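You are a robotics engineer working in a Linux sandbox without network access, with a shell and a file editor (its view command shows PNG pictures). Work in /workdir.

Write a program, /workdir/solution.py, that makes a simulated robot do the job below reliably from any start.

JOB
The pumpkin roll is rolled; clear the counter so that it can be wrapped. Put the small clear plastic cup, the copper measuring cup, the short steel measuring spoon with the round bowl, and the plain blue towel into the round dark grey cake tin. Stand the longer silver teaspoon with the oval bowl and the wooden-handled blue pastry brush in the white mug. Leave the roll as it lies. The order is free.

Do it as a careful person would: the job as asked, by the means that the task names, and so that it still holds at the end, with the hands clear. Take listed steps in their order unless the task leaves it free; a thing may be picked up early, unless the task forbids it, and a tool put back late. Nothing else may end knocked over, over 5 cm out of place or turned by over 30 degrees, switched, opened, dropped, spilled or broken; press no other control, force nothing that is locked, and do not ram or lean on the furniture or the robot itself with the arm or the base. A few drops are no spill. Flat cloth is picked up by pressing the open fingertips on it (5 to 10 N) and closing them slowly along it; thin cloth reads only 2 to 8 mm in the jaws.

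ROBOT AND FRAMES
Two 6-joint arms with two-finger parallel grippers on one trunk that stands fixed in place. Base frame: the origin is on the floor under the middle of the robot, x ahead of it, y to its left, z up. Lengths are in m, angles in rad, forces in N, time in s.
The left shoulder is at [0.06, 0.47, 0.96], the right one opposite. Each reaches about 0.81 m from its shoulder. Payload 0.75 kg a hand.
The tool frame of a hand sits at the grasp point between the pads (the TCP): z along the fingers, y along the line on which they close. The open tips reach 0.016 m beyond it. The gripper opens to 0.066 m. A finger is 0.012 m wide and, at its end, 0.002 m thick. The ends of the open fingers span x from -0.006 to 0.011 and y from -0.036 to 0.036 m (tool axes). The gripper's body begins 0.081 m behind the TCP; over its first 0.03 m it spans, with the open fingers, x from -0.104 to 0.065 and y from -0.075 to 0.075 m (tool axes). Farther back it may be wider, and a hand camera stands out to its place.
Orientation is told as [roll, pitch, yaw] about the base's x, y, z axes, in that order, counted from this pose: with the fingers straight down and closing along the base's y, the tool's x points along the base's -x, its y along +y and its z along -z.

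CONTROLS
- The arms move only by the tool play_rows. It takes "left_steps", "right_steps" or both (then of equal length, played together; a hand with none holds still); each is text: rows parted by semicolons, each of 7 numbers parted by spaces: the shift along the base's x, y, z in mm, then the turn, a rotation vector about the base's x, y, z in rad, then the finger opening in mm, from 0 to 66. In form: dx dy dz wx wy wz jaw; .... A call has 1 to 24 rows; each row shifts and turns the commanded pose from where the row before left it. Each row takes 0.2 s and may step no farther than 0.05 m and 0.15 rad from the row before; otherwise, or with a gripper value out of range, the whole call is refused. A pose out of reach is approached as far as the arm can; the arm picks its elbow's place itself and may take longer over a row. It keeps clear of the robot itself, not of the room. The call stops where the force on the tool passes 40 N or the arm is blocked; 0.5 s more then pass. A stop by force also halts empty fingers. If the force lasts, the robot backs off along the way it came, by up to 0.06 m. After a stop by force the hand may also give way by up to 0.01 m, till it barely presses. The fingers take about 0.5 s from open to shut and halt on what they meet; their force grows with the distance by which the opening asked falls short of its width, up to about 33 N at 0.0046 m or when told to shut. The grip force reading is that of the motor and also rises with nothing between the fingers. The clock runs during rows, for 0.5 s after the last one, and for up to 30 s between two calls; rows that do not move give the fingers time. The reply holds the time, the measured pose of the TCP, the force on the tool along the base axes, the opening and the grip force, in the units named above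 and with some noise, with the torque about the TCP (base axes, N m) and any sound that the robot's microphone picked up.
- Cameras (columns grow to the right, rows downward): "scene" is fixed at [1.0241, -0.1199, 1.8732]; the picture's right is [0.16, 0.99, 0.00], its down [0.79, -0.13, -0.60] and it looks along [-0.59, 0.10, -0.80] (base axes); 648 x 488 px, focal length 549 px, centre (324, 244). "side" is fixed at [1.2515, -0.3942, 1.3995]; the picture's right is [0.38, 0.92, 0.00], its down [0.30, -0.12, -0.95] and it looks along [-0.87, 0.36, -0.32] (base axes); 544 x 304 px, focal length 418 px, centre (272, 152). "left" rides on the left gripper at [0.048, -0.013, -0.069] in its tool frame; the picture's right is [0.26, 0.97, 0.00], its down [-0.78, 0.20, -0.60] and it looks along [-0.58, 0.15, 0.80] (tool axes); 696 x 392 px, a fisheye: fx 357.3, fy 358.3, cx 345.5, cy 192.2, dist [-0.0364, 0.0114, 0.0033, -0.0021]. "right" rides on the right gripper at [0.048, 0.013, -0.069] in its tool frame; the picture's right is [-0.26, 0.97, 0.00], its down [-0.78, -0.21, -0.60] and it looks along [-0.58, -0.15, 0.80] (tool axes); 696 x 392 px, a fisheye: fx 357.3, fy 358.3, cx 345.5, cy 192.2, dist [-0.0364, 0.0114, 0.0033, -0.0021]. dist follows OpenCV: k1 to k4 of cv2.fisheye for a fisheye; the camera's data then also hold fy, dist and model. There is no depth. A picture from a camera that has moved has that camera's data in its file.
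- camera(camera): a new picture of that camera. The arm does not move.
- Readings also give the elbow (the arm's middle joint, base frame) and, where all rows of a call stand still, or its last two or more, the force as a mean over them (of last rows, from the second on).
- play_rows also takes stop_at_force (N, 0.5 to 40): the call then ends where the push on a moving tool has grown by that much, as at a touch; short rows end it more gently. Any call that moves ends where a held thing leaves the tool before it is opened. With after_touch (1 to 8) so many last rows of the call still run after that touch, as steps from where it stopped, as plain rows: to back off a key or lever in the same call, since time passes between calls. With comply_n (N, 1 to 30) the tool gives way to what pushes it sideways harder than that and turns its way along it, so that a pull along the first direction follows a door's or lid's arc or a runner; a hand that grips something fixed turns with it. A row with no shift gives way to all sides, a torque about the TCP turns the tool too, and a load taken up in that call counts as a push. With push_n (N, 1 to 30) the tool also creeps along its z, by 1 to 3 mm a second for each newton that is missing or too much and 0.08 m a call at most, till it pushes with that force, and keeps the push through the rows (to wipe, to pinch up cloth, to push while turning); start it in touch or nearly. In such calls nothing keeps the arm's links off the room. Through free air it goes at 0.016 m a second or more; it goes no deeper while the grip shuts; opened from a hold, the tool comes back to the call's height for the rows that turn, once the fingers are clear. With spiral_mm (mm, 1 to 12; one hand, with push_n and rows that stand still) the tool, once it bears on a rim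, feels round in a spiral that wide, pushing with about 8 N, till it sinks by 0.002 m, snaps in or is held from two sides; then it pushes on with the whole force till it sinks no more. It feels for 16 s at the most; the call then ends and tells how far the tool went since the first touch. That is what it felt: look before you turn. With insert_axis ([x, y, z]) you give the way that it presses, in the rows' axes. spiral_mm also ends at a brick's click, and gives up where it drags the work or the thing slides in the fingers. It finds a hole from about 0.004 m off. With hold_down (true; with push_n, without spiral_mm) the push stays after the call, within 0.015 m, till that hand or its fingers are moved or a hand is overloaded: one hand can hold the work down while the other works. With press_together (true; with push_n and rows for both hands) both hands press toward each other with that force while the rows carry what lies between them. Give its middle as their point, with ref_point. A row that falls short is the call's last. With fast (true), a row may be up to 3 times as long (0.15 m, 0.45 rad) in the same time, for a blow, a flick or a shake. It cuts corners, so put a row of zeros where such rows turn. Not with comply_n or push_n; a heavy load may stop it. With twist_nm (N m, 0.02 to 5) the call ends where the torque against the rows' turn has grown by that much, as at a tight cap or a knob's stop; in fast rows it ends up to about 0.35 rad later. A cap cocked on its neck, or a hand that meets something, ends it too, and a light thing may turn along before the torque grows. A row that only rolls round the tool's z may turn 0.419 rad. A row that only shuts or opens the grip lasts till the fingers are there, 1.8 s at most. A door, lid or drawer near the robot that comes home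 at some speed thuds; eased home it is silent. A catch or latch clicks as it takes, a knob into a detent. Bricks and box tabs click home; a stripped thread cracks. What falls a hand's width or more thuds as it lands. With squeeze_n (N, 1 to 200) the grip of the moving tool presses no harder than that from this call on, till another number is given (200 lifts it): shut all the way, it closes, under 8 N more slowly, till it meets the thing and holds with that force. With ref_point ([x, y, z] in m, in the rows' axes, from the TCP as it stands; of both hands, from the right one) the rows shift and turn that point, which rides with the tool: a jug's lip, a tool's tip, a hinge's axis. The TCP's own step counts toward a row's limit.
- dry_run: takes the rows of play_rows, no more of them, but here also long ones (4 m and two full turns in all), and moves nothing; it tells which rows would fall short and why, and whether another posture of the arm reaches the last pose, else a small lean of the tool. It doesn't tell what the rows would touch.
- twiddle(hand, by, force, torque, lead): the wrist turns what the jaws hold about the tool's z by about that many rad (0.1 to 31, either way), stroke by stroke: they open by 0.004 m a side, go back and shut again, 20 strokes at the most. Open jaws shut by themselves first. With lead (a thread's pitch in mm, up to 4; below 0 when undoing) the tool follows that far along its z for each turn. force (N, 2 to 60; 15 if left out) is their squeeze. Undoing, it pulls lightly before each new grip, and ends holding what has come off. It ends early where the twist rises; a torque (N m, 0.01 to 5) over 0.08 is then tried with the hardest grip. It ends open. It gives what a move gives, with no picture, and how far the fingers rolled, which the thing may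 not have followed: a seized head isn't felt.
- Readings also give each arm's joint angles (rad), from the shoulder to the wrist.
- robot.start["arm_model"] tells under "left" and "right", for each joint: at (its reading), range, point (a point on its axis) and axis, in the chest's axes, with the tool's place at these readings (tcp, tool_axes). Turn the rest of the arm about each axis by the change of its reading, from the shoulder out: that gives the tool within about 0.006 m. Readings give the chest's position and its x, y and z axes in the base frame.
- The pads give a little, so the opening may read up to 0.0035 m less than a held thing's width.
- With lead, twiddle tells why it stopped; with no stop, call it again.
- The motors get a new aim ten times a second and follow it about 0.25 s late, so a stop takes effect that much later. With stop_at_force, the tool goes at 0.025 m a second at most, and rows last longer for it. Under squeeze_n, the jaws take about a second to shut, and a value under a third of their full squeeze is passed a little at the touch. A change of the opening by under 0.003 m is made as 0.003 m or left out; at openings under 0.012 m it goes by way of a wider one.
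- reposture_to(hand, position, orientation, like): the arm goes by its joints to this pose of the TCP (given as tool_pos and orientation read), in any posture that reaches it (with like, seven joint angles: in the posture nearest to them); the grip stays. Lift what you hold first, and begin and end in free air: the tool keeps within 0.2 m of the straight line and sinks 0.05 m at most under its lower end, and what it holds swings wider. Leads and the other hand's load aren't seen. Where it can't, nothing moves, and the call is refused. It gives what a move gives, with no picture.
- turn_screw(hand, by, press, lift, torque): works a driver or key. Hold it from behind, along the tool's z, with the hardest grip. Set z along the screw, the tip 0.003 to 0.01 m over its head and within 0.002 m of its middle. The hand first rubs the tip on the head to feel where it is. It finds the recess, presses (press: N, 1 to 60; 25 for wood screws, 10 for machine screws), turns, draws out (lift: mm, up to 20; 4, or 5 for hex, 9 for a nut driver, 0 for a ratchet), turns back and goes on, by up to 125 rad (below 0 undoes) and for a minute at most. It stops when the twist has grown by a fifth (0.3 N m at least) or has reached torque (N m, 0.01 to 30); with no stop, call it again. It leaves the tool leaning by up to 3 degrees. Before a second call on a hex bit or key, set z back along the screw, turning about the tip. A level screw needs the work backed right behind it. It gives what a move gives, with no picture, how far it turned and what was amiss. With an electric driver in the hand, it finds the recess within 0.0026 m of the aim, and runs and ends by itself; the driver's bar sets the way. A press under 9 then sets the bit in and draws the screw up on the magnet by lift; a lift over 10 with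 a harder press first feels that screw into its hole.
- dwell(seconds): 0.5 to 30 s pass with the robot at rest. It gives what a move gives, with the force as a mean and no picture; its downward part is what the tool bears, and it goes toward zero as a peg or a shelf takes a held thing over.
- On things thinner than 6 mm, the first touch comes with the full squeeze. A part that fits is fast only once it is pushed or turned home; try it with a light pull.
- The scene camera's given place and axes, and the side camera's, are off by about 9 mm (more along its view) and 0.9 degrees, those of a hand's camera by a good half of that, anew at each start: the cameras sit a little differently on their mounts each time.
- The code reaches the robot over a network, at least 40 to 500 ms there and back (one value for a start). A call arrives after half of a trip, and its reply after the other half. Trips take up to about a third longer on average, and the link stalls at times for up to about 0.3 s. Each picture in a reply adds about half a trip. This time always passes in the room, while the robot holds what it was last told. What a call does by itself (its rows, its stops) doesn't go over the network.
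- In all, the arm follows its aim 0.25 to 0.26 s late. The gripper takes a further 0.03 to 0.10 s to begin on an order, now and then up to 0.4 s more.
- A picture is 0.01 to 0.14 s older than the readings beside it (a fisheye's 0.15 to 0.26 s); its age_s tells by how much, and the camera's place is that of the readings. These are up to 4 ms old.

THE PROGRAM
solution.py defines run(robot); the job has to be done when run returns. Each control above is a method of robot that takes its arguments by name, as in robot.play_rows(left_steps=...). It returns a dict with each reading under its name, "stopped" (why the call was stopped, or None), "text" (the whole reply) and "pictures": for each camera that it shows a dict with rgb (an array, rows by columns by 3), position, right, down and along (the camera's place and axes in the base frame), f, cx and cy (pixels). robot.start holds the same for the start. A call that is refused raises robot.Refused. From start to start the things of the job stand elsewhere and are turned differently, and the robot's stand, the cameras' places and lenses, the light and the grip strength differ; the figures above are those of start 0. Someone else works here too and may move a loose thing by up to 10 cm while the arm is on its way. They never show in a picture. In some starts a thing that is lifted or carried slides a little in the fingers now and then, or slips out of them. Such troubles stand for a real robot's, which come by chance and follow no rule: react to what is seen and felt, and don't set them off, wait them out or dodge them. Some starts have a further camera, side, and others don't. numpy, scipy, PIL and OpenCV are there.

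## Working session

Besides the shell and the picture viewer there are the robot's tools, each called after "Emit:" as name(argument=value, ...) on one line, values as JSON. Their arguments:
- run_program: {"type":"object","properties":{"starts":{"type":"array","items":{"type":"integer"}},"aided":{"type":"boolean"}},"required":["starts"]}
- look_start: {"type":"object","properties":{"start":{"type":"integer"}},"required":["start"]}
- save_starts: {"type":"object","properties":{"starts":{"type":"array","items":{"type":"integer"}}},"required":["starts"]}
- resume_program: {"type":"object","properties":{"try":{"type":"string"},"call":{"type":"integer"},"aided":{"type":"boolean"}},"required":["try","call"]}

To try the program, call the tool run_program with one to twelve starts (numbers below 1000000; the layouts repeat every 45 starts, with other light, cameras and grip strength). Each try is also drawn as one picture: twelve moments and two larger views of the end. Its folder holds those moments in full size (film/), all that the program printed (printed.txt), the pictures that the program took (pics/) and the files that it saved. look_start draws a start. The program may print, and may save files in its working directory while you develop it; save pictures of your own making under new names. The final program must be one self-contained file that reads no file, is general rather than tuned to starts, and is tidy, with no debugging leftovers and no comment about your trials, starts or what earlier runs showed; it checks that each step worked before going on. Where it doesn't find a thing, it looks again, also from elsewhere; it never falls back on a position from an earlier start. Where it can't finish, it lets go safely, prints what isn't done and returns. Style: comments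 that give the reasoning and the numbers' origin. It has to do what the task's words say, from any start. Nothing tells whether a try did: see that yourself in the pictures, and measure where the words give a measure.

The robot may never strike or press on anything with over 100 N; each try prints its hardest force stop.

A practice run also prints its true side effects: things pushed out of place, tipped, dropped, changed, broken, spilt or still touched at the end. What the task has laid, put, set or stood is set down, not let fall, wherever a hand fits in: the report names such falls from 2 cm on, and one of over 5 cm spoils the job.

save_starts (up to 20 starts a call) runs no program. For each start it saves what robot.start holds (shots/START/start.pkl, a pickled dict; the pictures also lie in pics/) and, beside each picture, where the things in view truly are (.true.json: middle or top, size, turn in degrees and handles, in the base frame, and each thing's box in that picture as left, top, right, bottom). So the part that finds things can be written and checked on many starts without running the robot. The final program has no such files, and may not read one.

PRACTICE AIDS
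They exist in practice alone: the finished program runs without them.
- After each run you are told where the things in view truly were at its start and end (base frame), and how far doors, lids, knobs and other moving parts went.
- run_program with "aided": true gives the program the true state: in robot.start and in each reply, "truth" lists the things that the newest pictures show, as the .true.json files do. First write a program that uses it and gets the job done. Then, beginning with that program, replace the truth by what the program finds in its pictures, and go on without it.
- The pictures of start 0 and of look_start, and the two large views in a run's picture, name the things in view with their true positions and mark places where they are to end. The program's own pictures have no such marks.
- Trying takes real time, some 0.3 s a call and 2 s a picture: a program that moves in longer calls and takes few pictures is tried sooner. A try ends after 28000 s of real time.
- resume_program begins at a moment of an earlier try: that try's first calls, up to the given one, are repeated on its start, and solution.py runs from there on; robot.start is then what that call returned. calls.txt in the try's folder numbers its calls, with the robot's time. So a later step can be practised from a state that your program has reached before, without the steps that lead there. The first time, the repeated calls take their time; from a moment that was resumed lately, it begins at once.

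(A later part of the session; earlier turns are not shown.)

```bash
cd /workdir && ls && ls src && wc -l src/* && ls runs | tail -20 && cat build.sh && cat src/a_head.py
```

```text
__pycache__
build.sh
common.py
dev.py
doreg.py
exp
fitk.py
geo.py
lg.sh
lint.py
mont.py
pics
reg.py
runs
shots
solution.py
src
src_v1
src_v2
start0
t_cal.py
t_close.py
t_clut.py
t_col.py
t_dbg.py
t_find.py
t_hand.py
t_hand2.py
t_hand3.py
t_map.py
t_plan.py
t_rel.py
t_route.py
t_shape.py
t_slab.py
t_stat.py
t_tea.py
t_tin.py
t_v.py
tab.py
vw.py
a_head.py
b_kin.py
c_cam.py
d_hand.py
e_arm.py
f_things.py
g_see.py
h_route.py
i_plan.py
j_watch.py
k_job.py
    84 src/a_head.py
    80 src/b_kin.py
   267 src/c_cam.py
    36 src/d_hand.py
   139 src/e_arm.py
   175 src/f_things.py
   284 src/g_see.py
   129 src/h_route.py
   288 src/i_plan.py
   229 src/j_watch.py
   300 src/k_job.py
  2011 total
005_start13
005_start4
006_start4
007_start0
007_start3
008_start0
009_start0
010_start0
011_start3
011_start4
012_start1
012_start11
012_start5
012_start8
013_start0
014_start0
014_start3
015_start0
016_start1
016_start2
#!/bin/sh
cd /workdir; if [ "$1" = final ]; then cat src/[a-z]_*.py > solution.py; else cat src/[a-z]_*.py exp/dbg.py > solution.py; fi
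python -m py_compile solution.py && (python -m pyflakes solution.py 2>/dev/null; wc -l solution.py)
"""Clear the counter: two cups, the measuring spoon and the towel go into the cake tin,
the teaspoon and the pastry brush are stood in the mug.

Lengths are in m, angles in rad; a pose is a pair (position, rotation matrix).
"""
import copy
from contextlib import suppress
from functools import cached_property, partial

import cv2
import numpy as np
from scipy.ndimage import distance_transform_edt, map_coordinates
from scipy.spatial.transform import Rotation

TOP = 0.91                      # height of a standard counter; the calibration takes up the rest
UP = np.array([0.0, 0.0, 1.0])
DOWN = np.diag([-1.0, 1.0, -1.0])   # tool axes at roll = pitch = yaw = 0
RANDOM = np.random.default_rng(0)


class Trouble(Exception):
    """A step did not work; the caller looks again and retries."""


class NoWay(Trouble):
    """Nothing has moved, for no fitting move was found."""


# ---------------------------------------------------------------- geometry

def rot(vector):
    return Rotation.from_rotvec(vector).as_matrix()


def rotvec(matrix):
    return Rotation.from_matrix(matrix).as_rotvec()


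def about(axis, angle):
    """Rotations about x, y or z (axis 0, 1, 2) for an array of angles."""
    angle = np.asarray(angle, float)
    i, j = (axis + 1) % 3, (axis + 2) % 3
    m = np.zeros(angle.shape + (3, 3))
    m[..., axis, axis] = 1
    m[..., i, i] = m[..., j, j] = np.cos(angle)
    m[..., j, i] = np.sin(angle)
    m[..., i, j] = -m[..., j, i]
    return m


def apply(matrix, vector):
    return np.einsum('...ij,...j->...i', matrix, vector)


def inverse(matrix):
    return np.swapaxes(matrix, -1, -2)


def unit(vector):
    return vector / np.linalg.norm(vector, axis=-1, keepdims=True)


def apart(a, b):
    """Seen from above."""
    return np.linalg.norm((a - b)[..., :2], axis=-1)


def heading(angle):
    angle = np.asarray(angle, float)
    return np.stack([np.cos(angle), np.sin(angle), np.zeros(angle.shape)], -1)


def wrap(angle):
    return (angle + np.pi) % (2 * np.pi) - np.pi


def tool_axes(azimuth, tilt, roll=0.0):
    """Fingers leaning from straight down by `tilt` toward `azimuth`, rolled about themselves."""
    return about(2, azimuth) @ about(1, -np.asarray(tilt)) @ about(2, roll) @ DOWN


def combinations(*lists):
    return [a.ravel() for a in np.meshgrid(*lists, indexing='ij')]
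```

```bash
cd /workdir && cat src/j_watch.py
```

```text
# ---------------------------------------------------------------- keeping track of the counter

# Here the hands hide nothing of the counter from the scene camera.
PARKING = {'left': np.array([0.30, 0.42, 1.17]), 'right': np.array([0.30, -0.40, 1.17])}
# The stretch of counter that each hand's camera surveys: its ends in x and in y.
BEAT = {'left': ((0.36, 0.70), (-0.1, 0.3)), 'right': ((0.42, 0.72), (-0.28, 0.12))}
HOME = {CLEAR_CUP: TIN, COPPER_CUP: TIN, MEASURING_SPOON: TIN, TEASPOON: MUG, BRUSH: MUG}


def sure(thing, least=0.38):
    """In two close views a thing scores 0.42 or more and a look-alike 0.37 at most."""
    return thing is not None and thing.score > least and thing.seen > 0.8


def spots_over(x, y, spacing=0.03):
    return np.stack(combinations(np.arange(*x, spacing), np.arange(*y, spacing), [TOP]), -1)


class Kitchen:
    """The two arms, what is known of the counter, and the ways to look at it."""

    def __init__(self, robot):
        self.robot = robot
        self.arms = [Arm(robot, side) for side in SHOULDER]
        self.things = {}            # by kind, as last seen; not what is in a hand
        self.stowed = set()         # the kinds that are in their homes
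        self.lost = set()           # those that are no longer where they were last seen
        self.towel = None           # points on it
        self.nudge = np.zeros(6)    # of the scene camera
        # Until the counter has been surveyed, all of it counts as taken up to the mug's height.
        self.clutter = Field(box((0.3, 0.9), (-0.6, 0.8), (TOP, MUG_RIM), 0.02), 0.02)
        self.surveyed, self.ours, self.slab = [], [], None

    def others(self, *kinds):
        return [thing for kind, thing in self.things.items() if kind not in kinds]

    def room(self, arm=None, without=None, postures=()):
        """What is in the way. For a given arm that includes the other one, also in `postures`."""
        beside = [other.field(*postures) for other in self.arms if arm and other is not arm]
        return Room([self.clutter] + beside + self.others(without, *self.stowed),
                    [thing for thing in self.others() if thing.kind in self.stowed])

    def move(self, arm, goal, urgent=False):
        arm.follow(route(arm, goal, self.room(arm), urgent))

    def park(self, but=None):
        """Take the free arms out of the way."""
        for arm in self.arms:
            if arm is not but and not arm.parked and not arm.held:
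                self.move(arm, arm.solve(PARKING[arm.side], DOWN), urgent=True)
                arm.parked = True

    def screens(self, but=None, loads=True):
        """What hides the counter from the cameras."""
        hulls = [hull for arm in self.arms if arm is not but for hull in arm.hulls()]
        return hulls + [hull for arm in self.arms if arm.held and loads
                        for hull in arm.held.carried(*arm.pose(arm.q)).hulls]

    def scene(self, loads=True):
        view = View(self.robot.camera(camera='scene')['pictures']['scene'], None, self.screens(None, loads))
        view.nudge = self.nudge
        view.place()
        return view

    def picture(self, arm, loads=True):
        return arm.picture(self.screens(arm, loads))

    def look(self, spots, count=2, distance=0.19):
        """New views of these spots, by a free hand if one can see them, and by the scene camera."""
        def reluctance(arm):
            return apart(spots.mean(0), SHOULDER[arm.side]) + 0.15 * arm.parked + 10 * bool(arm.held)

        views = []
        for arm in sorted(self.arms, key=reluctance):
            with suppress(NoWay):
                while len(views) < count:
                    self.park(but=arm)
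                    self.move(arm, best_view(arm, spots, views, self.room(arm), distance))
                    views.append(self.picture(arm))
        return views + [self.scene()]

    def tour(self, rolls, earlier=()):
        """Views of all the counter; different wrist angles tell the errors of the joints apart."""
        views = []
        for arm in self.arms:
            self.park(but=arm)
            for roll in rolls:
                own = [view for view in [*earlier, *views] if view.arm is arm]
                with suppress(NoWay):
                    self.move(arm, best_view(arm, spots_over(*BEAT[arm.side]), own, self.room(arm), 0.24, roll))
                    views.append(self.picture(arm))
        self.park()
        return views

    def survey(self):
        """Calibrate the arms on a round of pictures, and find everything in these."""
        views = []
        for _ in range(3):
            views += self.tour((0, 1.3, 2.5, 0.6, -1.3, -2.5, -0.6), views)
            scene = self.scene()
            if calibrate(self.arms, [scene] + views):
                break
        else:
            raise Trouble('the cameras could not be calibrated')
        self.nudge, views = scene.nudge, [scene] + views
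        # The large and the colourful first: they then cannot be taken for one of the spoons.
        for kind in TIN, MUG, BRUSH, COPPER_CUP, TEASPOON, MEASURING_SPOON, CLEAR_CUP:
            found = search(kind, views, self.others())
            if found and found[0].score > 0.25:
                self.things[kind] = found[0]
            if not found or not sure(found[0]):
                self.lost.add(kind)
        self.towel = find_towel(views, self.others())
        self.ours = [thing.cloud for thing in self.others()] + [self.towel] * (self.towel is not None)
        self.surveyed, self.slab, self.clutter = views, find_slab(views), clutter(views, self.ours)
        self.check([scene])

    def worktop(self, thing):
        """The map of where this thing could be laid: the bare counter and its own place."""
        own = np.zeros(COUNTER.shape, np.uint8)
        fill_hull(own, COUNTER.index(thing.cloud)[:, ::-1])
        return self.slab & (bare_counter([self.scene()]) | (cv2.dilate(own, np.ones((5, 5))) > 0))

    def note(self, thing):
        """Take down a thing's new pose; what is in it has moved along."""
        kind, before = thing.kind, self.things.get(thing.kind, thing)
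        for inside in self.stowed:
            if HOME.get(inside) is kind:
                self.things[inside] = self.things[inside].shifted(thing.middle - before.middle)
        self.things[kind] = thing
        if self.clutter.distance(thing.cloud).min() < 0:      # the survey took it for clutter
            self.ours.append(thing.cloud)
            self.clutter = clutter(self.surveyed, self.ours)

    def check(self, views):
        """Bring the things on the counter up to date; tells whether none of them has gone."""
        in_place = True
        for kind in [kind for kind in self.things if kind not in self.stowed | self.lost]:
            thing, others = self.things[kind], self.others(kind, *[TIN] * self.in_tin(kind))
            again = refit(thing, views, others)
            if sure(again):
                # A partial view must not spoil a pose that it bears out nearly as well.
                if fit([thing], np.zeros((1, 3)), views, others, 0.001).score < 0.8 * again.score:
                    self.note(again)
            elif again and again.seen > 0.2 and again.score < 0.12:
                in_place = False
                self.lost.add(kind)
                for guess in self.candidates(kind, views, others, thing.middle)[:1]:
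                    if guess.score > 0.25:
                        self.note(guess)
        return in_place

    def in_tin(self, kind):
        return self.things[kind].level == TIN_FLOOR

    def search_tin(self, kind, views):
        """The thing in the tin, or None. The things in there look much alike, so nearness to
        where it was last known has to help."""
        tin, last = self.things[TIN], self.things.get(kind, self.things[TIN])
        found = search(kind, [against_tin(view, tin) for view in views], self.others(kind, TIN),
                       TIN_FLOOR, tin.middle, TIN_INSIDE, 4)
        return max((thing for thing in found
                    if thing.score > 0.2 and apart(thing.cloud, tin.middle).max() < TIN_INSIDE + 0.015),
                   key=lambda thing: thing.score - 3 * apart(thing.middle, last.middle), default=None)

    def candidates(self, kind, views, others, near=None):
        """The likeliest places of a thing on the counter. What the survey took for clutter is
        probably a look-alike, and is marked down."""
        found = search(kind, views, others, near=near)
        for thing in found:
            thing.score -= 0.1 * (np.median(self.clutter.distance(thing.cloud)) < 0.005)
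        return sorted((thing for thing in found if thing.score > 0.17), key=lambda thing: -thing.score)

    def suspects(self, kind):
        """Where a thing may be: where it was, what the scene camera shows, what a new tour shows."""
        last = [self.things[kind]] if kind in self.things else []
        if kind not in self.lost:
            yield from last
        self.park()
        shown = self.candidates(kind, [self.scene()], self.others(kind))[:2]
        yield from sorted(last + shown, key=lambda thing: -getattr(thing, 'score', 0.25))
        yield from self.candidates(kind, self.tour((0, 1.3, -1.3)) + [self.scene()], self.others(kind))[:3]

    def locate(self, kind):
        """Find a thing by new, close views."""
        for suspect in self.suspects(kind):
            views = self.look(suspect.cloud[:20])
            thing = next(iter(self.candidates(kind, views, self.others(kind, *self.lost), suspect.middle)), None)
            if not sure(thing, 0.28):
                by_tin = TIN in self.things and apart(suspect.middle, self.things[TIN].middle) < 0.16
                thing = self.search_tin(kind, views) if by_tin and kind in HOME else None
            if thing:
                self.note(thing)
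                self.lost.discard(kind)
                self.check(views)
                return
        self.things.pop(kind, None)
        self.lost.discard(kind)
        raise NoWay('the %s was not found' % kind.name)

    def catch_up(self):
        """Find whatever has been moved, for it may be in the way."""
        for kind in sorted(self.lost, key=lambda kind: -kind.radius):
            try:
                self.locate(kind)
            except Trouble as trouble:
                print(trouble)

    def home(self, kind):
        home = HOME.get(kind, TIN)
        if home not in self.things:
            self.locate(home)
        return self.things[home]

    def locate_towel(self):
        """Points on the towel, from a hand's view: the scene camera alone is up to 15 mm off."""
        for attempt in range(3):
            if attempt or self.towel is None:
                self.park()
                views = [self.scene()] + (self.tour((0, 1.3, -1.3)) if attempt == 2 else [])
                self.towel = find_towel(views, self.others(TIN))
            if self.towel is not None:
                guess, views = self.towel.mean(0), self.look(spread_out(self.towel, 30), 1, 0.24)
                self.towel = find_towel(views, self.others(TIN, *self.stowed - {BRUSH}))
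                if self.towel is not None and apart(self.towel.mean(0), guess) < 0.03:
                    return self.check(views)
        raise NoWay('the towel was not found')
```

```bash
cd /workdir && cat src/k_job.py
```

```text
# ---------------------------------------------------------------- the job

class Job(Kitchen):
    """The steps of the job. Each checks its own outcome and raises Trouble if it did not work."""

    def confirm(self, *views):
        """Before a hand comes down: someone may have moved a thing while it was on its way."""
        if not self.check([*views, self.scene()]):
            raise Trouble('no longer in its place: ' + ', '.join(kind.name for kind in self.lost))

    def reach(self, arm, way):
        """From the hover to the end of the way; a halt on the way takes out the joints' lag."""
        arm.slide(way.tcp + 0.015 * unit(way.back), way.axes, 0.015)
        return arm.slide(way.tcp, way.axes, 0.006, learn=False)

    def take(self, arm, grip, thing):
        kind = thing.kind
        self.park(but=arm)
        arm.set_jaw(grip.opening, squeeze_n=200)
        self.move(arm, grip.q[-1])
        self.confirm(self.picture(arm))
        way = copy.copy(grip)
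        way.tcp = grip.tcp + self.things[kind].world((grip.point - thing.position) @ thing.axes) - grip.point
        try:
            miss = self.reach(arm, way)
            if np.linalg.norm(miss) > 0.008:
                raise Trouble('the fingers did not get to the %s' % kind.name)
            arm.set_jaw(0, squeeze_n=kind.squeeze)
            # The pads give by up to 3.5 mm, and a tapered thing is taken a little lower or higher.
            if not max(grip.width - 0.014, 0.003) < arm.opening < grip.width + 0.008:
                raise Trouble('the fingers missed the %s' % kind.name)
        except Trouble:
            arm.set_jaw(grip.opening)
            arm.slide(way.tcp + way.back, way.axes)
            raise
        # The fingers centre the thing between them, but it keeps its place along the pads.
        miss -= way.axes[:, 1] * (miss @ way.axes[:, 1])
        arm.held = self.things.pop(kind).seen_from(way.tcp + miss, way.axes)
        arm.slide(way.tcp + way.back, way.axes)

    def open_hand(self, arm, opening=OPEN):
        """What was in the fingers has yet to be looked for, below where they are."""
        if arm.held and arm.held.kind is not TOWEL:
            thing = arm.held.carried(*arm.pose(arm.q))
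            self.things[thing.kind] = Thing.lying(thing.kind, thing.middle, np.arctan2(*thing.axes[1::-1, 0]))
            self.lost.add(thing.kind)
        arm.held = None
        arm.set_jaw(opening, squeeze_n=200)

    def set_down(self, arm, way):
        """From the hover: lower the load and let go of it."""
        self.reach(arm, way)
        if not arm.holds():
            raise Trouble('the %s has slipped out' % arm.held.kind.name)
        self.open_hand(arm, way.opening)

    def lay_down(self, arm, grip, thing, targets):
        """Lay the held thing, which lay as `thing`, on the first of the targets that can be reached."""
        room = self.room()
        for target in targets:
            ways = appraise(arm, onto_counter(grip.alone(), thing, target), room, arm.held.cloud).best(1)
            if len(ways):
                way = ways[0]
                self.move(arm, way.q[-1])
                self.confirm()
                self.set_down(arm, way)
                self.things[thing.kind] = target
                self.lost.discard(thing.kind)
                arm.slide(way.tcp + way.back, way.axes)
                return
        raise NoWay('no place to lay the %s down' % thing.kind.name)

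    def plan_drop(self, arm, grip, like):
        home = self.home(arm.held.kind)
        drop = drops(arm, arm.held, grip, home, self.room(arm), like=like)
        if drop is None:
            raise NoWay('no way into the %s with this grip' % home.kind.name)
        return drop

    def settle(self, kind, seen):
        """Take a thing as stowed if it was seen in its home."""
        if seen is None:
            raise Trouble('the %s is not seen in the %s' % (kind.name, HOME[kind].name))
        self.things[kind] = seen
        self.lost.discard(kind)
        self.stowed.add(kind)

    def put_in_tin(self, arm, grip, drop):
        kind = arm.held.kind
        drop = self.plan_drop(arm, grip, drop)
        self.move(arm, drop.q[-1])
        self.confirm()
        self.set_down(arm, drop)
        arm.slide(drop.tcp + drop.back, drop.axes, 0.015)
        arm.set_jaw(OPEN)
        self.settle(kind, self.search_tin(kind, self.look(self.things[kind].cloud[:20], 1)))

    def put_in_mug(self, arm, grip, drop):
        """The other hand's camera stands by, and pictures from before show what is new in its view:
        first how the utensil sits in the fingers, then whether it stands in the mug."""
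        kind, end = arm.held.kind, lower_end(arm.held)
        watcher = next(other for other in self.arms if other is not arm)

        def watch(loads=False):
            return ([] if watcher.parked else [self.picture(watcher, loads)]) + [self.scene(loads)]

        def news():
            return [changes(a, b, self.things[MUG]) for a, b in zip(before, watch())]

        drop = self.plan_drop(arm, grip, drop)
        self.move(arm, arm.solve(drop.tcp + drop.back - WITHDRAW * drop.axes[:, 2], drop.axes))
        spots = np.vstack([arm.held.carried(*arm.pose(drop.q[i])).cloud[:12] for i in (1, -1)])
        with suppress(NoWay):
            room = self.room(watcher, postures=drop.q[::2])
            self.move(watcher, best_view(watcher, spots[spots[:, 2] > MUG_RIM], [], room, 0.22))
        before = watch(loads=True)
        if not self.check(before):
            raise Trouble('no longer in its place: ' + ', '.join(kind.name for kind in self.lost))
        try:
            for _ in range(4):
                drop = self.plan_drop(arm, grip, drop)
                self.move(arm, drop.q[-1])
                expected = arm.held.carried(*arm.pose(arm.q))
                seen = fit_held(arm.held, *arm.pose(arm.q), news())
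                # A true fit scores about 0.4, and is good to 3 mm.
                if seen.score < 0.25 or np.linalg.norm(seen.cloud - expected.cloud, axis=1).max() < 0.006:
                    break
                arm.held = seen.seen_from(*arm.pose(arm.q))
            self.set_down(arm, drop)
        except Trouble as trouble:
            if arm.holds():
                raise
            print(trouble)      # from here it may well have slipped into the mug
            self.open_hand(arm, drop.opening)
        tcp, axes = arm.pose(arm.q)
        arm.slide(tcp - WITHDRAW * axes[:, 2], axes, 0.008)
        arm.set_jaw(OPEN)
        seen = fit_standing(kind, end, self.things[MUG], news())
        self.settle(kind, seen if seen.score > 0.1 else None)

    def deliver(self, arm, action):
        """Do something with the load; after trouble, go back, look what has changed and retry."""
        raised = arm.q - (0, 0.1, 0, 0, 0, 0)
        for tries_left in 2, 1, 0:
            try:
                self.park()
                return action()
            except Trouble as trouble:
                if not (tries_left and arm.holds()):
                    raise
                print(trouble)
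            self.park()
            self.move(arm, raised, urgent=True)
            self.catch_up()

    def stow(self, kind):
        """Take a thing to its home, or to a place from which the way there is easier."""
        self.locate(kind)
        self.catch_up()
        home = self.home(kind)
        thing, room = self.things[kind], self.room(without=kind)
        if home.kind is TIN and self.in_tin(kind):
            return self.settle(kind, thing)
        cost, arm, grip, drop = direct_plan(self.arms, thing, home, room)
        action = partial(self.put_in_tin if home.kind is TIN else self.put_in_mug, arm, grip, drop)
        if cost > AWKWARD:
            self.park()
            relay = relay_plan(self.arms, thing, home, room, self.worktop(thing))
            if relay[0] + 2 < cost:     # one grip more is a risk of its own
                _, arm, grip, target = relay
                action = partial(self.lay_down, arm, grip, thing, [target])
        if arm is None:
            raise NoWay('no way to take the %s to the %s' % (kind.name, home.kind.name))
        self.take(arm, grip, thing)
        try:
            self.deliver(arm, action)
        except Trouble:
            if arm.holds():
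                places = free_places(thing, self.worktop(thing), self.room())
                places = places[np.argsort(places.cost + 10 * apart(places.spot, thing.middle)
                                           + np.abs(wrap(places.yaw - thing.yaw)))[:200]]
                targets = [Thing.lying(kind, *pose, thing.rest) for pose in zip(places.spot, places.yaw)]
                self.deliver(arm, partial(self.lay_down, arm, grip, thing, [thing] + targets))
            raise

    def easiest(self, arms, options, what):
        """The arm that does one of these the most easily, and its way."""
        ways = [(arm, appraise(arm, options, self.room()).best(1)) for arm in arms]
        ways = [(arm, way[0]) for arm, way in ways if len(way)]
        if not ways:
            raise NoWay('no way to ' + what)
        return min(ways, key=lambda pair: pair[1].cost)

    def stow_towel(self):
        self.locate_towel()
        self.catch_up()
        # After a miss it may lie on the tin, and the fingers then feel their way down from the rim.
        on_tin = apart(self.towel.mean(0), self.home(TOWEL).middle) < TIN_INSIDE + 0.03
        arm, pinch = self.easiest(self.arms, pinches(self.towel, TIN_RIM if on_tin else TOP), 'take the towel')
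        self.park(but=arm)
        arm.set_jaw(OPEN, squeeze_n=200)
        self.move(arm, pinch.q[-1])
        views = [self.picture(arm), self.scene()]
        if not self.check(views) or not on_tin and not towel_lies(self.towel, views):
            raise Trouble('something has been moved before the towel was taken')
        arm.slide(pinch.tcp, pinch.axes)
        # As the task tells: press with 5 to 10 N, and close slowly along the cloth.
        still = np.zeros(3), np.zeros(3)
        arm.play([(*still, OPEN)] * (24 if on_tin else 8), push_n=7)
        arm.play([(*still, jaw) for jaw in np.r_[OPEN, np.linspace(OPEN, 0, 17), 0, 0, 0, 0]], push_n=7)
        arm.jaw, arm.aim = 0, None
        arm.held = Thing(TOWEL, np.zeros(3), LEVEL)
        arm.slide(pinch.tcp + pinch.back, pinch.axes, 0.015)
        if not arm.holds():
            raise Trouble('the fingers did not get hold of the towel')
        arm.follow([arm.q - (0, 0.12, 0, 0, 0, 0)], 0.02)
        self.deliver(arm, partial(self.put_towel, arm))

    def put_towel(self, arm):
        tin = self.home(TOWEL)
        _, drop = self.easiest([arm], towel_drops(tin), 'lower the towel into the tin')
        self.move(arm, drop.q[-1])
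        self.confirm()
        self.set_down(arm, drop)
        arm.slide(drop.tcp + drop.back, drop.axes, 0.02)
        arm.set_jaw(OPEN)
        views = self.look(tin.middle + circle(0.04, TIN_INSIDE), 1, 0.24)
        inside, outside = towel_shares(views, tin, self.others(*set(self.things) - {BRUSH}))
        # In the tin about 100 square centimetres of it show.
        if inside < 0.004 or outside > 0.0005:
            raise Trouble('the towel is not all in the tin')
        self.stowed.add(TOWEL)

    def audit(self):
        """Look over the counter once more for whatever counts as stowed."""
        self.park()
        scene = self.scene()
        for kind in self.stowed - {TOWEL}:
            for suspect in self.candidates(kind, [scene], self.others())[:1]:
                if suspect.score > 0.22:
                    found = self.candidates(kind, self.look(suspect.cloud[:20]), self.others(), suspect.middle)
                    if found and sure(found[0]):
                        print('the %s lies on the counter' % kind.name)
                        self.stowed.discard(kind)
                        self.note(found[0])

    def free_hands(self):
        """After trouble. A load is first lowered for as long as there is room below it."""
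        for arm in self.arms:
            if arm.holds():
                if arm.held.kind is TOWEL:      # it folds up as it comes down
                    arm.held = None
                tcp, axes = arm.pose(arm.q)
                q = arm.solve(tcp - np.arange(0, 0.4, 0.004)[:, None] * UP, axes)
                free = (self.room(arm).whole_gap(arm, q) > 0.004) & (slack(q) > -0.05)
                with suppress(Trouble):
                    arm.follow(q[:max(free.argmin(), 1)], 0.012, learn=False)
            if arm.held or arm.jaw < OPEN:
                self.open_hand(arm)

    def attempt(self, step, *kinds):
        """Try a step, and leave the hands free whatever comes of it; tells whether trying it
        again at once makes sense."""
        try:
            step(*kinds)
        except Exception as trouble:        # a refused call or a failed fit must not end the job
            print(trouble)
            with suppress(Trouble, self.robot.Refused):
                self.free_hands()
            return not isinstance(trouble, NoWay)
        return True

    def persist(self, kind, step):
        for _ in range(5):
            if kind in self.stowed or not self.attempt(step):
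                break

    def work(self):
        """The cups go first, which makes room for the rest, and the tall brush after the teaspoon.
        What cannot be done at its turn may become possible when the others are gone. The towel
        comes last, since it hides what is in the tin."""
        self.survey()
        for _ in range(3):
            for kind in HOME:
                self.persist(kind, partial(self.stow, kind))
            self.attempt(self.audit)
            if self.stowed >= set(HOME):
                break
        for _ in range(2):
            self.persist(TOWEL, self.stow_towel)


def run(robot):
    job = Job(robot)
    job.attempt(job.work)
    job.attempt(job.park)
    left = [kind.name for kind in (*HOME, TOWEL) if kind not in job.stowed]
    print('Not put away: ' + ', '.join(left) if left else 'The counter is cleared.')
```

```bash
cd /workdir && cat src/f_things.py src/g_see.py
```

```text
# ---------------------------------------------------------------- the things of the job

LEVEL, FLIPPED = np.eye(3), about(0, np.pi)


def circle(z, radius, x=0.0, across=None, count=24):
    """A level circle, or an ellipse if `across` gives its half width."""
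    return heading(np.arange(count) * 2 * np.pi / count) * (radius, across or radius, 0) + (x, 0, z)


def section(x, width, low, high):
    y = width / 2
    return np.array([(x, -y, low), (x, -y, high), (x, y, high), (x, y, low)])


def spread_out(points, count):
    """Some of the points, each the farthest from those before it, so that the first few already
    outline the shape."""
    chosen, distance = [], np.linalg.norm(points - points.mean(0), axis=1) + 1
    for _ in range(count):
        chosen.append(points[distance.argmax()])
        distance = np.minimum(distance, np.linalg.norm(points - chosen[-1], axis=1))
    return np.array(chosen)


class Field:
    """A table of the distance from a cloud of balls of this radius."""

    REACH = 0.07

    def __init__(self, cloud, cell, radius=0.0):
        self.cell, self.low = cell, cloud.min(0) - self.REACH - radius
        self.size = cloud.max(0) + self.REACH + radius - self.low
        empty = np.ones((self.size / cell).astype(int) + 2, bool)
        empty[tuple(np.round((cloud - self.low) / cell).astype(int).T)] = False
        self.table = np.float32(distance_transform_edt(empty) * cell - radius)

    def distance(self, points):
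        points = points - self.low
        inside = (points > 0) & (points < self.size)
        inside = inside[..., 0] & inside[..., 1] & inside[..., 2]
        distance = np.full(inside.shape, self.REACH)
        distance[inside] = map_coordinates(self.table, points[inside].T / self.cell, order=1)
        return distance


class Kind:
    """The shape of a thing in its own axes, which start under the middle of its bowl or head,
    with x along its handle. Each part is (colour, outline, outline, ...), lofted between these.
    Each grip is (x, z, width, round): where the fingers take it, by a round body or a flat handle."""

    def __init__(self, name, *parts, rests=(LEVEL,), grips=(), squeeze=200):
        self.name, self.grips, self.squeeze = name, np.array(grips), squeeze
        self.rests = rests      # the ways it may lie
        self.parts = [(colour, [np.vstack(pair) for pair in zip(outlines, outlines[1:])])
                      for colour, *outlines in parts]
        surface = []
        for _, *outlines in parts:
            for a, b in zip(outlines, outlines[1:]):
                for outline in np.linspace(a, b, int(np.abs(b - a).max() / 0.002) + 2):
                    after = np.roll(outline, 1, 0)
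                    steps = int(np.linalg.norm(after - outline, axis=1).max() / 0.002) + 1
                    surface += list(np.linspace(outline, after, steps, endpoint=False))
        self.cloud, self.field = spread_out(np.vstack(surface), 250), Field(np.vstack(surface), 0.002)
        self.middle = self.parts[0][1][0].mean(0)
        self.radius = np.linalg.norm(self.cloud - self.middle, axis=1).max()
        self.span = self.cloud[:, 0].min(), self.cloud[:, 0].max()
        self.handled = self.span[1] > 1.2 * self.cloud[:, 1].max()
        self.colours = {colour: [hull for same, hulls in self.parts if same == colour for hull in hulls]
                        for colour, _ in self.parts if colour}


def cup_rests(slope):
    """Upside down, upright, or on its side, rolled at most until its tab meets the counter."""
    return [FLIPPED, LEVEL, *about(1, slope - np.pi / 2) @ about(2, np.linspace(-2.03, 2.03, 7))]


# All sizes were measured in calibrated pictures.
TIN_FLOOR, TIN_RIM, TIN_INSIDE = TOP + 0.004, TOP + 0.075, 0.095
MUG_FLOOR, MUG_RIM, MUG_INSIDE = TOP + 0.010, TOP + 0.095, 0.035
TIN = Kind('cake tin', ('dark', circle(0, .098), circle(.075, .103)),
           (None, circle(.004, TIN_INSIDE), circle(.075, .098)))
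MUG = Kind('mug', ('pale', circle(0, .038), circle(.095, .039)),
           ('white', circle(.094, .039), circle(.095, .039)),
           (None, circle(.01, MUG_INSIDE), circle(.095, MUG_INSIDE)),
           ('pale', *(section(0, .013, .023, .031) @ about(1, -turn) * (1.2, 1, 1) + (.039, 0, .053)
                      for turn in np.linspace(0, np.pi, 6))))
CLEAR_CUP = Kind('clear cup', ('grey', circle(0, .017), circle(.033, .023)),
                 ('grey', section(.023, .014, .032, .033), section(.038, .014, .032, .033)),
                 rests=cup_rests(0.18), grips=[(0, .0165, .044, True)], squeeze=8)
COPPER_CUP = Kind('copper cup', ('copper', circle(0, .019), circle(.03, .028)),
                  ('copper', section(.028, .016, .029, .03), section(.046, .016, .029, .03)),
                  rests=cup_rests(0.29), grips=[(0, .015, .054, True)], squeeze=12)
MEASURING_SPOON = Kind('measuring spoon', ('steel', circle(0, .012), circle(.014, .018)),
                       ('steel', section(.018, .009, .011, .013), section(.066, .011, .009, .012)),
                       rests=(LEVEL, FLIPPED), grips=[(x, .011, .009, False) for x in (.033, .04, .05)])
TEASPOON = Kind('teaspoon', ('steel', circle(.002, .014, 0, .009), circle(.009, .023, 0, .0145)),
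                ('steel', section(.023, .005, .009, .011), section(.05, .006, .009, .011),
                 section(.117, .01, .001, .003)),
                rests=(LEVEL, FLIPPED), grips=[(x, .008, .007, False) for x in (.04, .08, .09, .1)])
BRUSH = Kind('pastry brush',
             ('blue', section(-.027, .036, 0, .011), section(.027, .036, 0, .011)),
             ('wood', section(.027, .025, .001, .009), section(.08, .017, .001, .009),
              section(.179, .017, .001, .009)),
             grips=[(x, .005, .024 if x < .06 else .018, False) for x in (.045, .055, .095, .115, .135)])
# The towel as it hangs from the fingers, in tool axes.
TOWEL = Kind('towel', ('blue', circle(.016, .06, 0, .01), circle(.11, .08, 0, .04)))


def standing(kind, end, foot, top, spin):
    """Position and axes of a utensil whose head (end = 1) or handle (end = -1) stands at `foot`
    and which leans from there through `top`."""
    x, y, z = np.moveaxis(top - foot, -1, 0)
    azimuth, lean = np.arctan2(y, x), np.arctan2(np.hypot(x, y), z)
    axes = about(2, azimuth) @ about(1, lean) @ about(2, spin - azimuth) @ about(1, -end * np.pi / 2)
    return foot - axes @ (kind.span[end < 0], 0, 0.005), axes


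class Thing:
    """A thing of known shape at a pose."""

    level = None        # the height of what it lies on

    def __init__(self, kind, position, axes):
        self.kind, self.position, self.axes = kind, position, axes

    @classmethod
    def lying(cls, kind, spot, yaw, rest=0, level=TOP):
        """With the middle of its first part over `spot`."""
        axes = about(2, yaw) @ kind.rests[rest]
        middle = axes @ kind.middle
        thing = cls(kind, np.r_[spot[:2] - middle[:2], level - (kind.cloud @ axes[2]).min()], axes)
        thing.yaw, thing.rest, thing.level = yaw, rest, level
        return thing

    @classmethod
    def leaning(cls, kind, end, mug, azimuth, foot, spin):
        """Against the mug's rim at `azimuth`, its lower end `foot` from the middle toward there."""
        axis, side = mug.middle * (1, 1, 0), heading(azimuth)
        thing = cls(kind, *standing(kind, end, axis + foot * side + MUG_FLOOR * UP,
                                    axis + (MUG_INSIDE - 0.004) * side + MUG_RIM * UP, azimuth + spin))
        thing.azimuth, thing.foot = azimuth, foot
        return thing

    def shifted(self, shift):
        thing = copy.copy(self)
        thing.position = self.position + shift
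        return thing

    def carried(self, tcp, axes):
        """For a thing given in tool axes: where it is with the tool at this pose."""
        return Thing(self.kind, tcp + axes @ self.position, axes @ self.axes)

    def seen_from(self, tcp, axes):
        return Thing(self.kind, (self.position - tcp) @ axes, axes.T @ self.axes)

    def world(self, points):
        return self.position + points @ self.axes.T

    def distance(self, points):
        return self.kind.field.distance((points - self.position) @ self.axes)

    @property
    def middle(self):
        return self.world(self.kind.middle)

    @property
    def cloud(self):
        return self.world(self.kind.cloud)

    @property
    def hulls(self):
        return [self.world(hull) for _, hulls in self.kind.parts for hull in hulls]



# ---------------------------------------------------------------- finding things

def ramp(value, zero, one):
    return np.clip((value - zero) / (one - zero), 0, 1)


def colours(view):
    """For each colour a picture of how well each pixel has it, from 0 to 1.

    Warmth (log of red over blue) and light (log of brightness) are taken relative to the counter
    nearby, which cancels exposure, colour cast and glare.
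    """
    rgb = blur(view.rgb.astype(np.float32), 0.7) + 4
    both = np.dstack([np.log(rgb[..., 0] / rgb[..., 2]), np.log(rgb.mean(-1))])
    seen = sample(both * view.clear[..., None], Grid(*WORK_AREA, 0.004).pixels(view)).reshape(-1, 2)
    beige = np.vstack([seen[np.abs(seen[:, 0] - 0.65) < 0.45], (0.43, 5.0)])
    counter = np.median(beige[beige[:, 1] > np.percentile(beige[:, 1], 90) - 0.4], 0)
    small = cv2.resize(both - counter.astype(np.float32), None, fx=.25, fy=.25)
    local = np.zeros_like(small)
    for _ in range(3):
        alike = (np.abs(small - local) < (0.07, 0.3)).all(-1).astype(np.float32)
        local = blur(small * alike[..., None], 4) / (blur(alike, 4)[..., None] + 0.03)
    warmth, light = cv2.split(both - counter.astype(np.float32) - cv2.resize(local, rgb.shape[1::-1]))
    # Measured warmth and light: clear cup -0.22, 0; mug -0.24, -0.15; steel -0.22, -0.3;
    # tin -0.29, -0.8; blue under -0.55; wood 0.27, -0.1; copper 0.5, -0.35; floor 0.35, -1.
    blue = ramp(warmth, -0.42, -0.6)
    pale = ramp(warmth, -0.04, -0.2) * (1 - blue)
    not_red = ramp(rgb[..., 1] ** 2 / rgb[..., 0] / rgb[..., 2], 0.6, 0.8)
    return {'light': light, 'blue': blue, 'pale': pale,
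            'grey': pale * ramp(light, -0.45, -0.2),
            'white': pale * ramp(light, -0.9, -0.5),
            'steel': pale * ramp(blur(light, 2), -0.85, -0.55),
            'dark': ramp(warmth, 0, -0.12) * (1 - blue) * ramp(light, 0, -0.35),
            'wood': ramp(warmth, 0.07, 0.22) * ramp(light, -0.6, -0.35),
            'copper': ramp(warmth, 0.15, 0.42) * ramp(light, -1.1, -0.75) * not_red,
            'bare': ramp(np.abs(warmth), 0.16, 0.08) * ramp(blur(light, 2), -0.8, -0.5)}


class Patch:
    """A view redrawn as a plain camera would see it that looks straight at `centre`.

    Each colour is less its mean within `soft`, so that its sum over a silhouette is the contrast
    along the silhouette's edge.
    """

    def __init__(self, view, centre, half, cell, soft, kind, others):
        self.eye, self.soft = view.position, soft / cell
        distance, along = np.linalg.norm(centre - self.eye), unit(centre - self.eye)
        right = unit(np.cross(view.axes[:, 1], along))
        self.axes = np.array([right, np.cross(along, right), along]).T
        self.focal, self.middle = distance / cell, int(half / cell)
        steps = np.arange(-self.middle, self.middle + 1) * cell
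        pixels = view.project(centre + steps[:, None] * right + steps[:, None, None] * self.axes[:, 1])
        pixels = pixels.astype(np.float32)
        self.clear = sample(view.clear, pixels)
        for hull in (hull for thing in others for hull in thing.hulls):
            if ((hull - self.eye) @ along).min() > 0.01:
                fill_hull(self.clear, self.project(hull), 0)
        self.clear = cv2.erode(self.clear, np.ones((3, 3))).astype(np.float32)
        self.contrast = {}
        for colour in kind.colours:
            image = sample(view.colours[colour], pixels)
            self.contrast[colour] = (image - masked_blur(image, self.clear, self.soft)) * self.clear
        # A pixel that covers 1.5 mm of the thing counts half as much as a fine one.
        self.weight = 1 / (1 + (distance / view.focal[0] / 0.0015) ** 2)

    def project(self, points):
        p = (points - self.eye) @ self.axes
        return p[..., :2] / p[..., 2:] * self.focal + self.middle

    def match(self, thing, shifts):
        """The contrast along the thing's edge for each shift, and what it would be at best in
        the part that can be seen and in all of it."""
        moves = self.project(thing.middle + shifts) - self.project(thing.middle)
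        pad, found, best = int(np.abs(moves).max()) + 2, 0, np.zeros(2)
        for colour, hulls in thing.kind.colours.items():
            outlines = [self.project(thing.world(hull)) for hull in hulls]
            corners = np.clip(np.vstack(outlines), pad, 2 * self.middle - pad - 1).astype(int)
            (left, top), (right, bottom) = corners.min(0), corners.max(0) + 2
            shape = np.zeros((bottom - top, right - left), np.float32)
            for outline in outlines:
                fill_hull(shape, outline - (left, top))
            sums = cv2.matchTemplate(self.contrast[colour][top - pad:bottom + pad, left - pad:right + pad],
                                     shape, cv2.TM_CCORR)
            found += sample(sums, (moves + pad).astype(np.float32)[None])[0]
            edge = shape * (1 - cv2.GaussianBlur(shape, (0, 0), self.soft, borderType=cv2.BORDER_CONSTANT))
            best += (edge * self.clear[top:bottom, left:right]).sum(), edge.sum()
        return self.weight * found, self.weight * best


def fit(poses, shifts, views, others, cell):
    """Of these poses of a thing, each with each shift, the one that the views bear out best.

    Its `score` is 1 for a perfect edge; `seen` is how many whole, sharp views' worth tell of it.
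    """
    kind, corners = poses[0].kind, np.vstack([pose.world(pose.kind.cloud[:12]) for pose in poses])
    centre = (corners.min(0) + corners.max(0)) / 2
    half = 1.2 * np.linalg.norm(corners - centre, axis=1).max() + np.abs(shifts).max() + 0.015
    patches = [Patch(view, centre, half, cell, 0.004, kind, others) for view in views]
    best, most = None, -np.inf
    for pose in poses:
        found, (visible, whole) = (sum(terms) for terms in zip(*(p.match(pose, shifts) for p in patches)))
        whole /= sum(patch.weight for patch in patches)
        # A stretch of edge speaks for the pose if it has more than a fifth of the full contrast.
        if found.max() - 0.2 * visible > most:
            best, most = pose.shifted(shifts[found.argmax()]), found.max() - 0.2 * visible
            best.score, best.seen = found.max() / (visible + 0.15 * whole), visible / whole
    return best


def plane(first, second, reach, step):
    """Shifts along two directions."""
    steps = np.arange(-reach, reach + step / 2, step)
    return np.stack(combinations(steps, steps), -1) @ np.array([first, second])


def showing(views, spot, count=4):
    """The views that show this spot best. Under 20 degrees of elevation they are of no use: the
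    room is then behind a thing, and its walls mirror the counter."""
    around = spot + plane(*np.eye(3)[:2], 0.02, 0.01)
    worth = [visibility(view, view.clear, around).mean() * ramp(unit(view.position - spot)[2], 0.35, 1)
             / (1 + (np.linalg.norm(view.position - spot) / view.focal[0] / 0.0015) ** 2)
             for view in views]
    return [views[i] for i in np.argsort(worth)[::-1][:count] if worth[i] > 0.02]


def refit(thing, views, others):
    """A lying thing's pose from a guess that is good to a few millimetres; None if out of sight."""
    views = showing(views, thing.cloud.mean(0))
    if not views:
        return None
    turns = np.arange(-5, 6) * 0.002 / thing.kind.radius * thing.kind.handled
    poses = [Thing.lying(thing.kind, thing.middle, thing.yaw + turn, thing.rest, thing.level)
             for turn in np.unique(turns)]
    return fit(poses, plane(*np.eye(3)[:2], 0.006, 0.0005), views, others, 0.001)


def against_tin(view, tin):
    """The view with grey and steel standing for whatever is lighter than the tin's dark floor."""
    light, floor = view.colours['light'], view.cover([tin.world(circle(.004, .08))]) & view.clear
    lighter = ramp(light - (np.median(light[floor > 0]) if floor.any() else 0), 0.05, 0.4)
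    view = copy.copy(view)
    view.colours = dict(view.colours, **dict.fromkeys(('grey', 'steel'), lighter * view.colours['pale']))
    return view


def changes(before, after, mug):
    """The later of two views from one place, with every colour standing for what has changed.
    Polished steel has no colour of its own in the air or in the mug, but it does show this way."""
    ratio = np.log(blur(np.float32(after.rgb), 0.8) + 15) - np.log(blur(np.float32(before.rgb), 0.8) + 15)
    # Exposure and shadows change broadly, and the median over 80 pixels takes that out.
    broad = cv2.medianBlur(np.uint8(np.clip(ratio[::4, ::4] * 100 + 128, 0, 255)), 21)
    ratio -= cv2.resize(np.float32(broad) / 100 - 1.28, ratio.shape[1::-1])
    view = copy.copy(after)
    view.colours = dict.fromkeys(after.colours, ramp(np.abs(ratio).max(-1), 0.05, 0.25))
    wall = after.cover(mug.hulls[:1]) & (1 - after.cover(mug.hulls[1:2]))
    view.clear = before.clear & after.clear & (1 - wall)
    return view


def fit_held(held, tcp, axes, views):
    """Where a thing in the fingers truly is: it can only have slid and turned between the pads."""
    turns = sorted(np.arange(-0.6, 0.61, 0.015), key=abs)
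    return fit([held.carried(tcp, axes @ about(1, turn)) for turn in turns],
               plane(axes[:, 0], axes[:, 2], 0.015, 0.001), views, (), 0.001)


def fit_standing(kind, end, mug, views):
    """The pose of a utensil that stands on this end in the mug and leans on its rim."""
    best = None
    for azimuth, foot, spin in (np.arange(0, 2 * np.pi, 0.2), (-.03, -.015, 0), (0, np.pi / 2)), (None,) * 3:
        if best:
            azimuth = best.azimuth + np.arange(-0.15, 0.16, 0.05)
            foot, spin = best.foot + np.array([-0.006, 0, 0.006]), np.arange(8) * np.pi / 4
        poses = [Thing.leaning(kind, end, mug, *choice) for choice in zip(*combinations(azimuth, foot, spin))]
        best = fit(poses, plane(*np.eye(3)[:2], 0.008, 0.001), views, (), 0.001)
    return best


def colour_map(colour, views, others, grid, height):
    """How well the views agree on this colour at this height, and their weight, as maps."""
    total = weights = 0
    for view in views:
        clear = view.clear & (1 - view.cover(hull for thing in others for hull in thing.hulls))
        pixels = grid.pixels(view, height)
        weight = sample(clear, pixels) / (1 + (grid.footprint(view, height) / 0.0015) ** 2)
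        total, weights = total + weight * sample(view.colours[colour], pixels), weights + weight
    return (total / (weights + 1e-3)).astype(np.float32), weights


def search(kind, views, others, level=TOP, near=None, radius=0.14, most=8):
    """The likeliest places of a thing where the arms can reach, and within `radius` of `near`."""
    grid = Grid(*(WORK_AREA if near is None else (near - 0.14, near + 0.14)), 0.002)
    colour, (head, *_) = kind.parts[0]
    size = np.ptp(head, axis=0)
    image, weights = colour_map(colour, views, others, grid, level + max(size[2] / 2, size[2] - 0.015))
    # Blobs as large as the thing's bowl or head.
    sigma, mask = size[:2].mean() / 3 / grid.cell, (weights > 0.05).astype(np.float32)
    blobs = (blur(image * mask, sigma) - masked_blur(image, mask, 2 * sigma) * blur(mask, sigma))
    blobs *= blur((weights / (weights + 0.2)).astype(np.float32), sigma)
    blobs *= np.min([apart(grid.points(), shoulder) for shoulder in SHOULDER.values()], 0) < 0.85
    if near is not None:
        blobs *= apart(grid.points(), near) < radius
    peaks = np.argwhere((blobs == cv2.dilate(blobs, np.ones((11, 11)))) & (blobs > 0.02))
    yaws = np.arange(0, 2 * np.pi if kind.handled else 0.01, min(0.014 / kind.radius, 0.3))
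    found = []
    for spot in grid.at(peaks[np.argsort(-blobs[tuple(peaks.T)])[:most]]):
        poses = [Thing.lying(kind, spot, yaw, rest, level)
                 for rest in range(len(kind.rests)) for yaw in yaws]
        shown = showing(views, poses[0].middle)
        if shown:
            rough = fit(poses, plane(*np.eye(3)[:2], 0.004 + size[0] / 4, 0.002), shown, others, 0.002)
            found.append(refit(rough, views, others) or rough)
    return sorted(found, key=lambda thing: -thing.score)


def find_towel(views, others):
    """Points on the largest blue patch of the counter; None if there is none of a towel's size."""
    grid = Grid(*WORK_AREA, 0.002)
    image, weights = colour_map('blue', views, others, grid, TOP + 0.004)
    blue = cv2.morphologyEx(np.uint8((image > 0.6) & (weights > 0.03)), cv2.MORPH_OPEN, np.ones((7, 7)))
    _, labels = cv2.connectedComponents(blue)
    sizes = np.bincount(labels.ravel(), blue.ravel()) * grid.cell ** 2
    # Even crumpled it covers twice the 20 square centimetres of the brush's head.
    return grid.at(np.argwhere(labels == sizes.argmax())) if sizes.max() > 0.004 else None


def towel_lies(towel, views):
    """Whether what the views show of these points is still blue; a shift of 25 mm bares a seventh."""
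    grid = Grid(towel.min(0) - 0.01, towel.max(0) + 0.01, 0.002)
    image, weights = colour_map('blue', views, (), grid, TOP + 0.004)
    cells = tuple(np.round(grid.index(towel)).astype(int).T)
    return (image[cells] < 0.4)[weights[cells] > 0.03].sum() <= (weights[cells] > 0.03).sum() / 7


def towel_shares(views, tin, others):
    """The areas of blue that show inside and outside the tin's rim."""
    grid = Grid(tin.middle - 0.25, tin.middle + 0.25, 0.002)
    image, weights = colour_map('blue', views, others, grid, TIN_RIM)
    blue = cv2.morphologyEx(np.uint8((image > 0.6) & (weights > 0.03)), cv2.MORPH_OPEN, np.ones((3, 3)))
    radius = np.linalg.norm((grid.points() - tin.middle)[..., :2], axis=-1)
    return [blue[where].sum() * grid.cell ** 2 for where in (radius < TIN_INSIDE, radius > TIN_INSIDE + 0.015)]


COUNTER = Grid((0.2, -0.9), (1.0, 1.0), 0.008)


def bare_counter(views):
    return colour_map('bare', views, (), COUNTER, TOP)[0] > 0.6


def find_slab(views):
    """The map of the counter's extent. Colour does not tell it from a floor that shines, but only
    at its height do the speckles of different views coincide."""
    grid = Grid(*WORK_AREA)
    bands, masks = (np.array(maps) for maps in zip(*(speckles(view, grid) for view in views)))
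    power = (bands ** 2).sum(0)
    agreement = blur(bands.sum(0) ** 2 - power, 8) / (blur((masks.sum(0) - 1) * power, 8) + 1)
    # It is about 0.5 on the counter and 0 elsewhere. Closing fills in what lies under things.
    slab = np.uint8(sample(agreement, np.float32(grid.index(COUNTER.points())[..., ::-1])) > 0.2)
    slab = cv2.morphologyEx(slab, cv2.MORPH_OPEN, np.ones((3, 3)))
    slab = cv2.morphologyEx(slab, cv2.MORPH_CLOSE, cv2.getStructuringElement(cv2.MORPH_ELLIPSE, (13, 13)))
    return cv2.erode(slab, np.ones((3, 3))) > 0        # the blur has widened it by a cell


def clutter(views, known):
    """A field around whatever stands on the counter besides these clouds: all space above it
    through which no camera sees bare counter."""
    masks = [view.clear & (blur(view.colours['bare'], 2) > 0.7) for view in views]
    ours = np.zeros(COUNTER.shape, np.uint8)
    for cloud in known:
        fill_hull(ours, COUNTER.index(cloud)[:, ::-1])
    ours, bare = cv2.dilate(ours, np.ones((5, 5))) > 0, bare_counter(views)
    # What is not bare before the counter's edge is the floor; the edge is within easy reach.
    taken = np.uint8(~(bare | ours) & ((np.cumsum(bare, 0) > 1) | (COUNTER.points()[..., 0] > 0.55)))
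    layers = []
    for z in TOP + np.arange(0.01, 0.4, 0.015):
        free = np.any([visibility(view, mask, COUNTER.points(z)) for view, mask in zip(views, masks)], 0)
        # Anything under 24 mm across is a groove, a hole or a speck.
        taken = cv2.morphologyEx(taken & ~free, cv2.MORPH_OPEN, np.ones((3, 3)))
        layers.append(COUNTER.at(np.argwhere(taken), z))
    return Field(np.vstack(layers), COUNTER.cell, 0.004)
```

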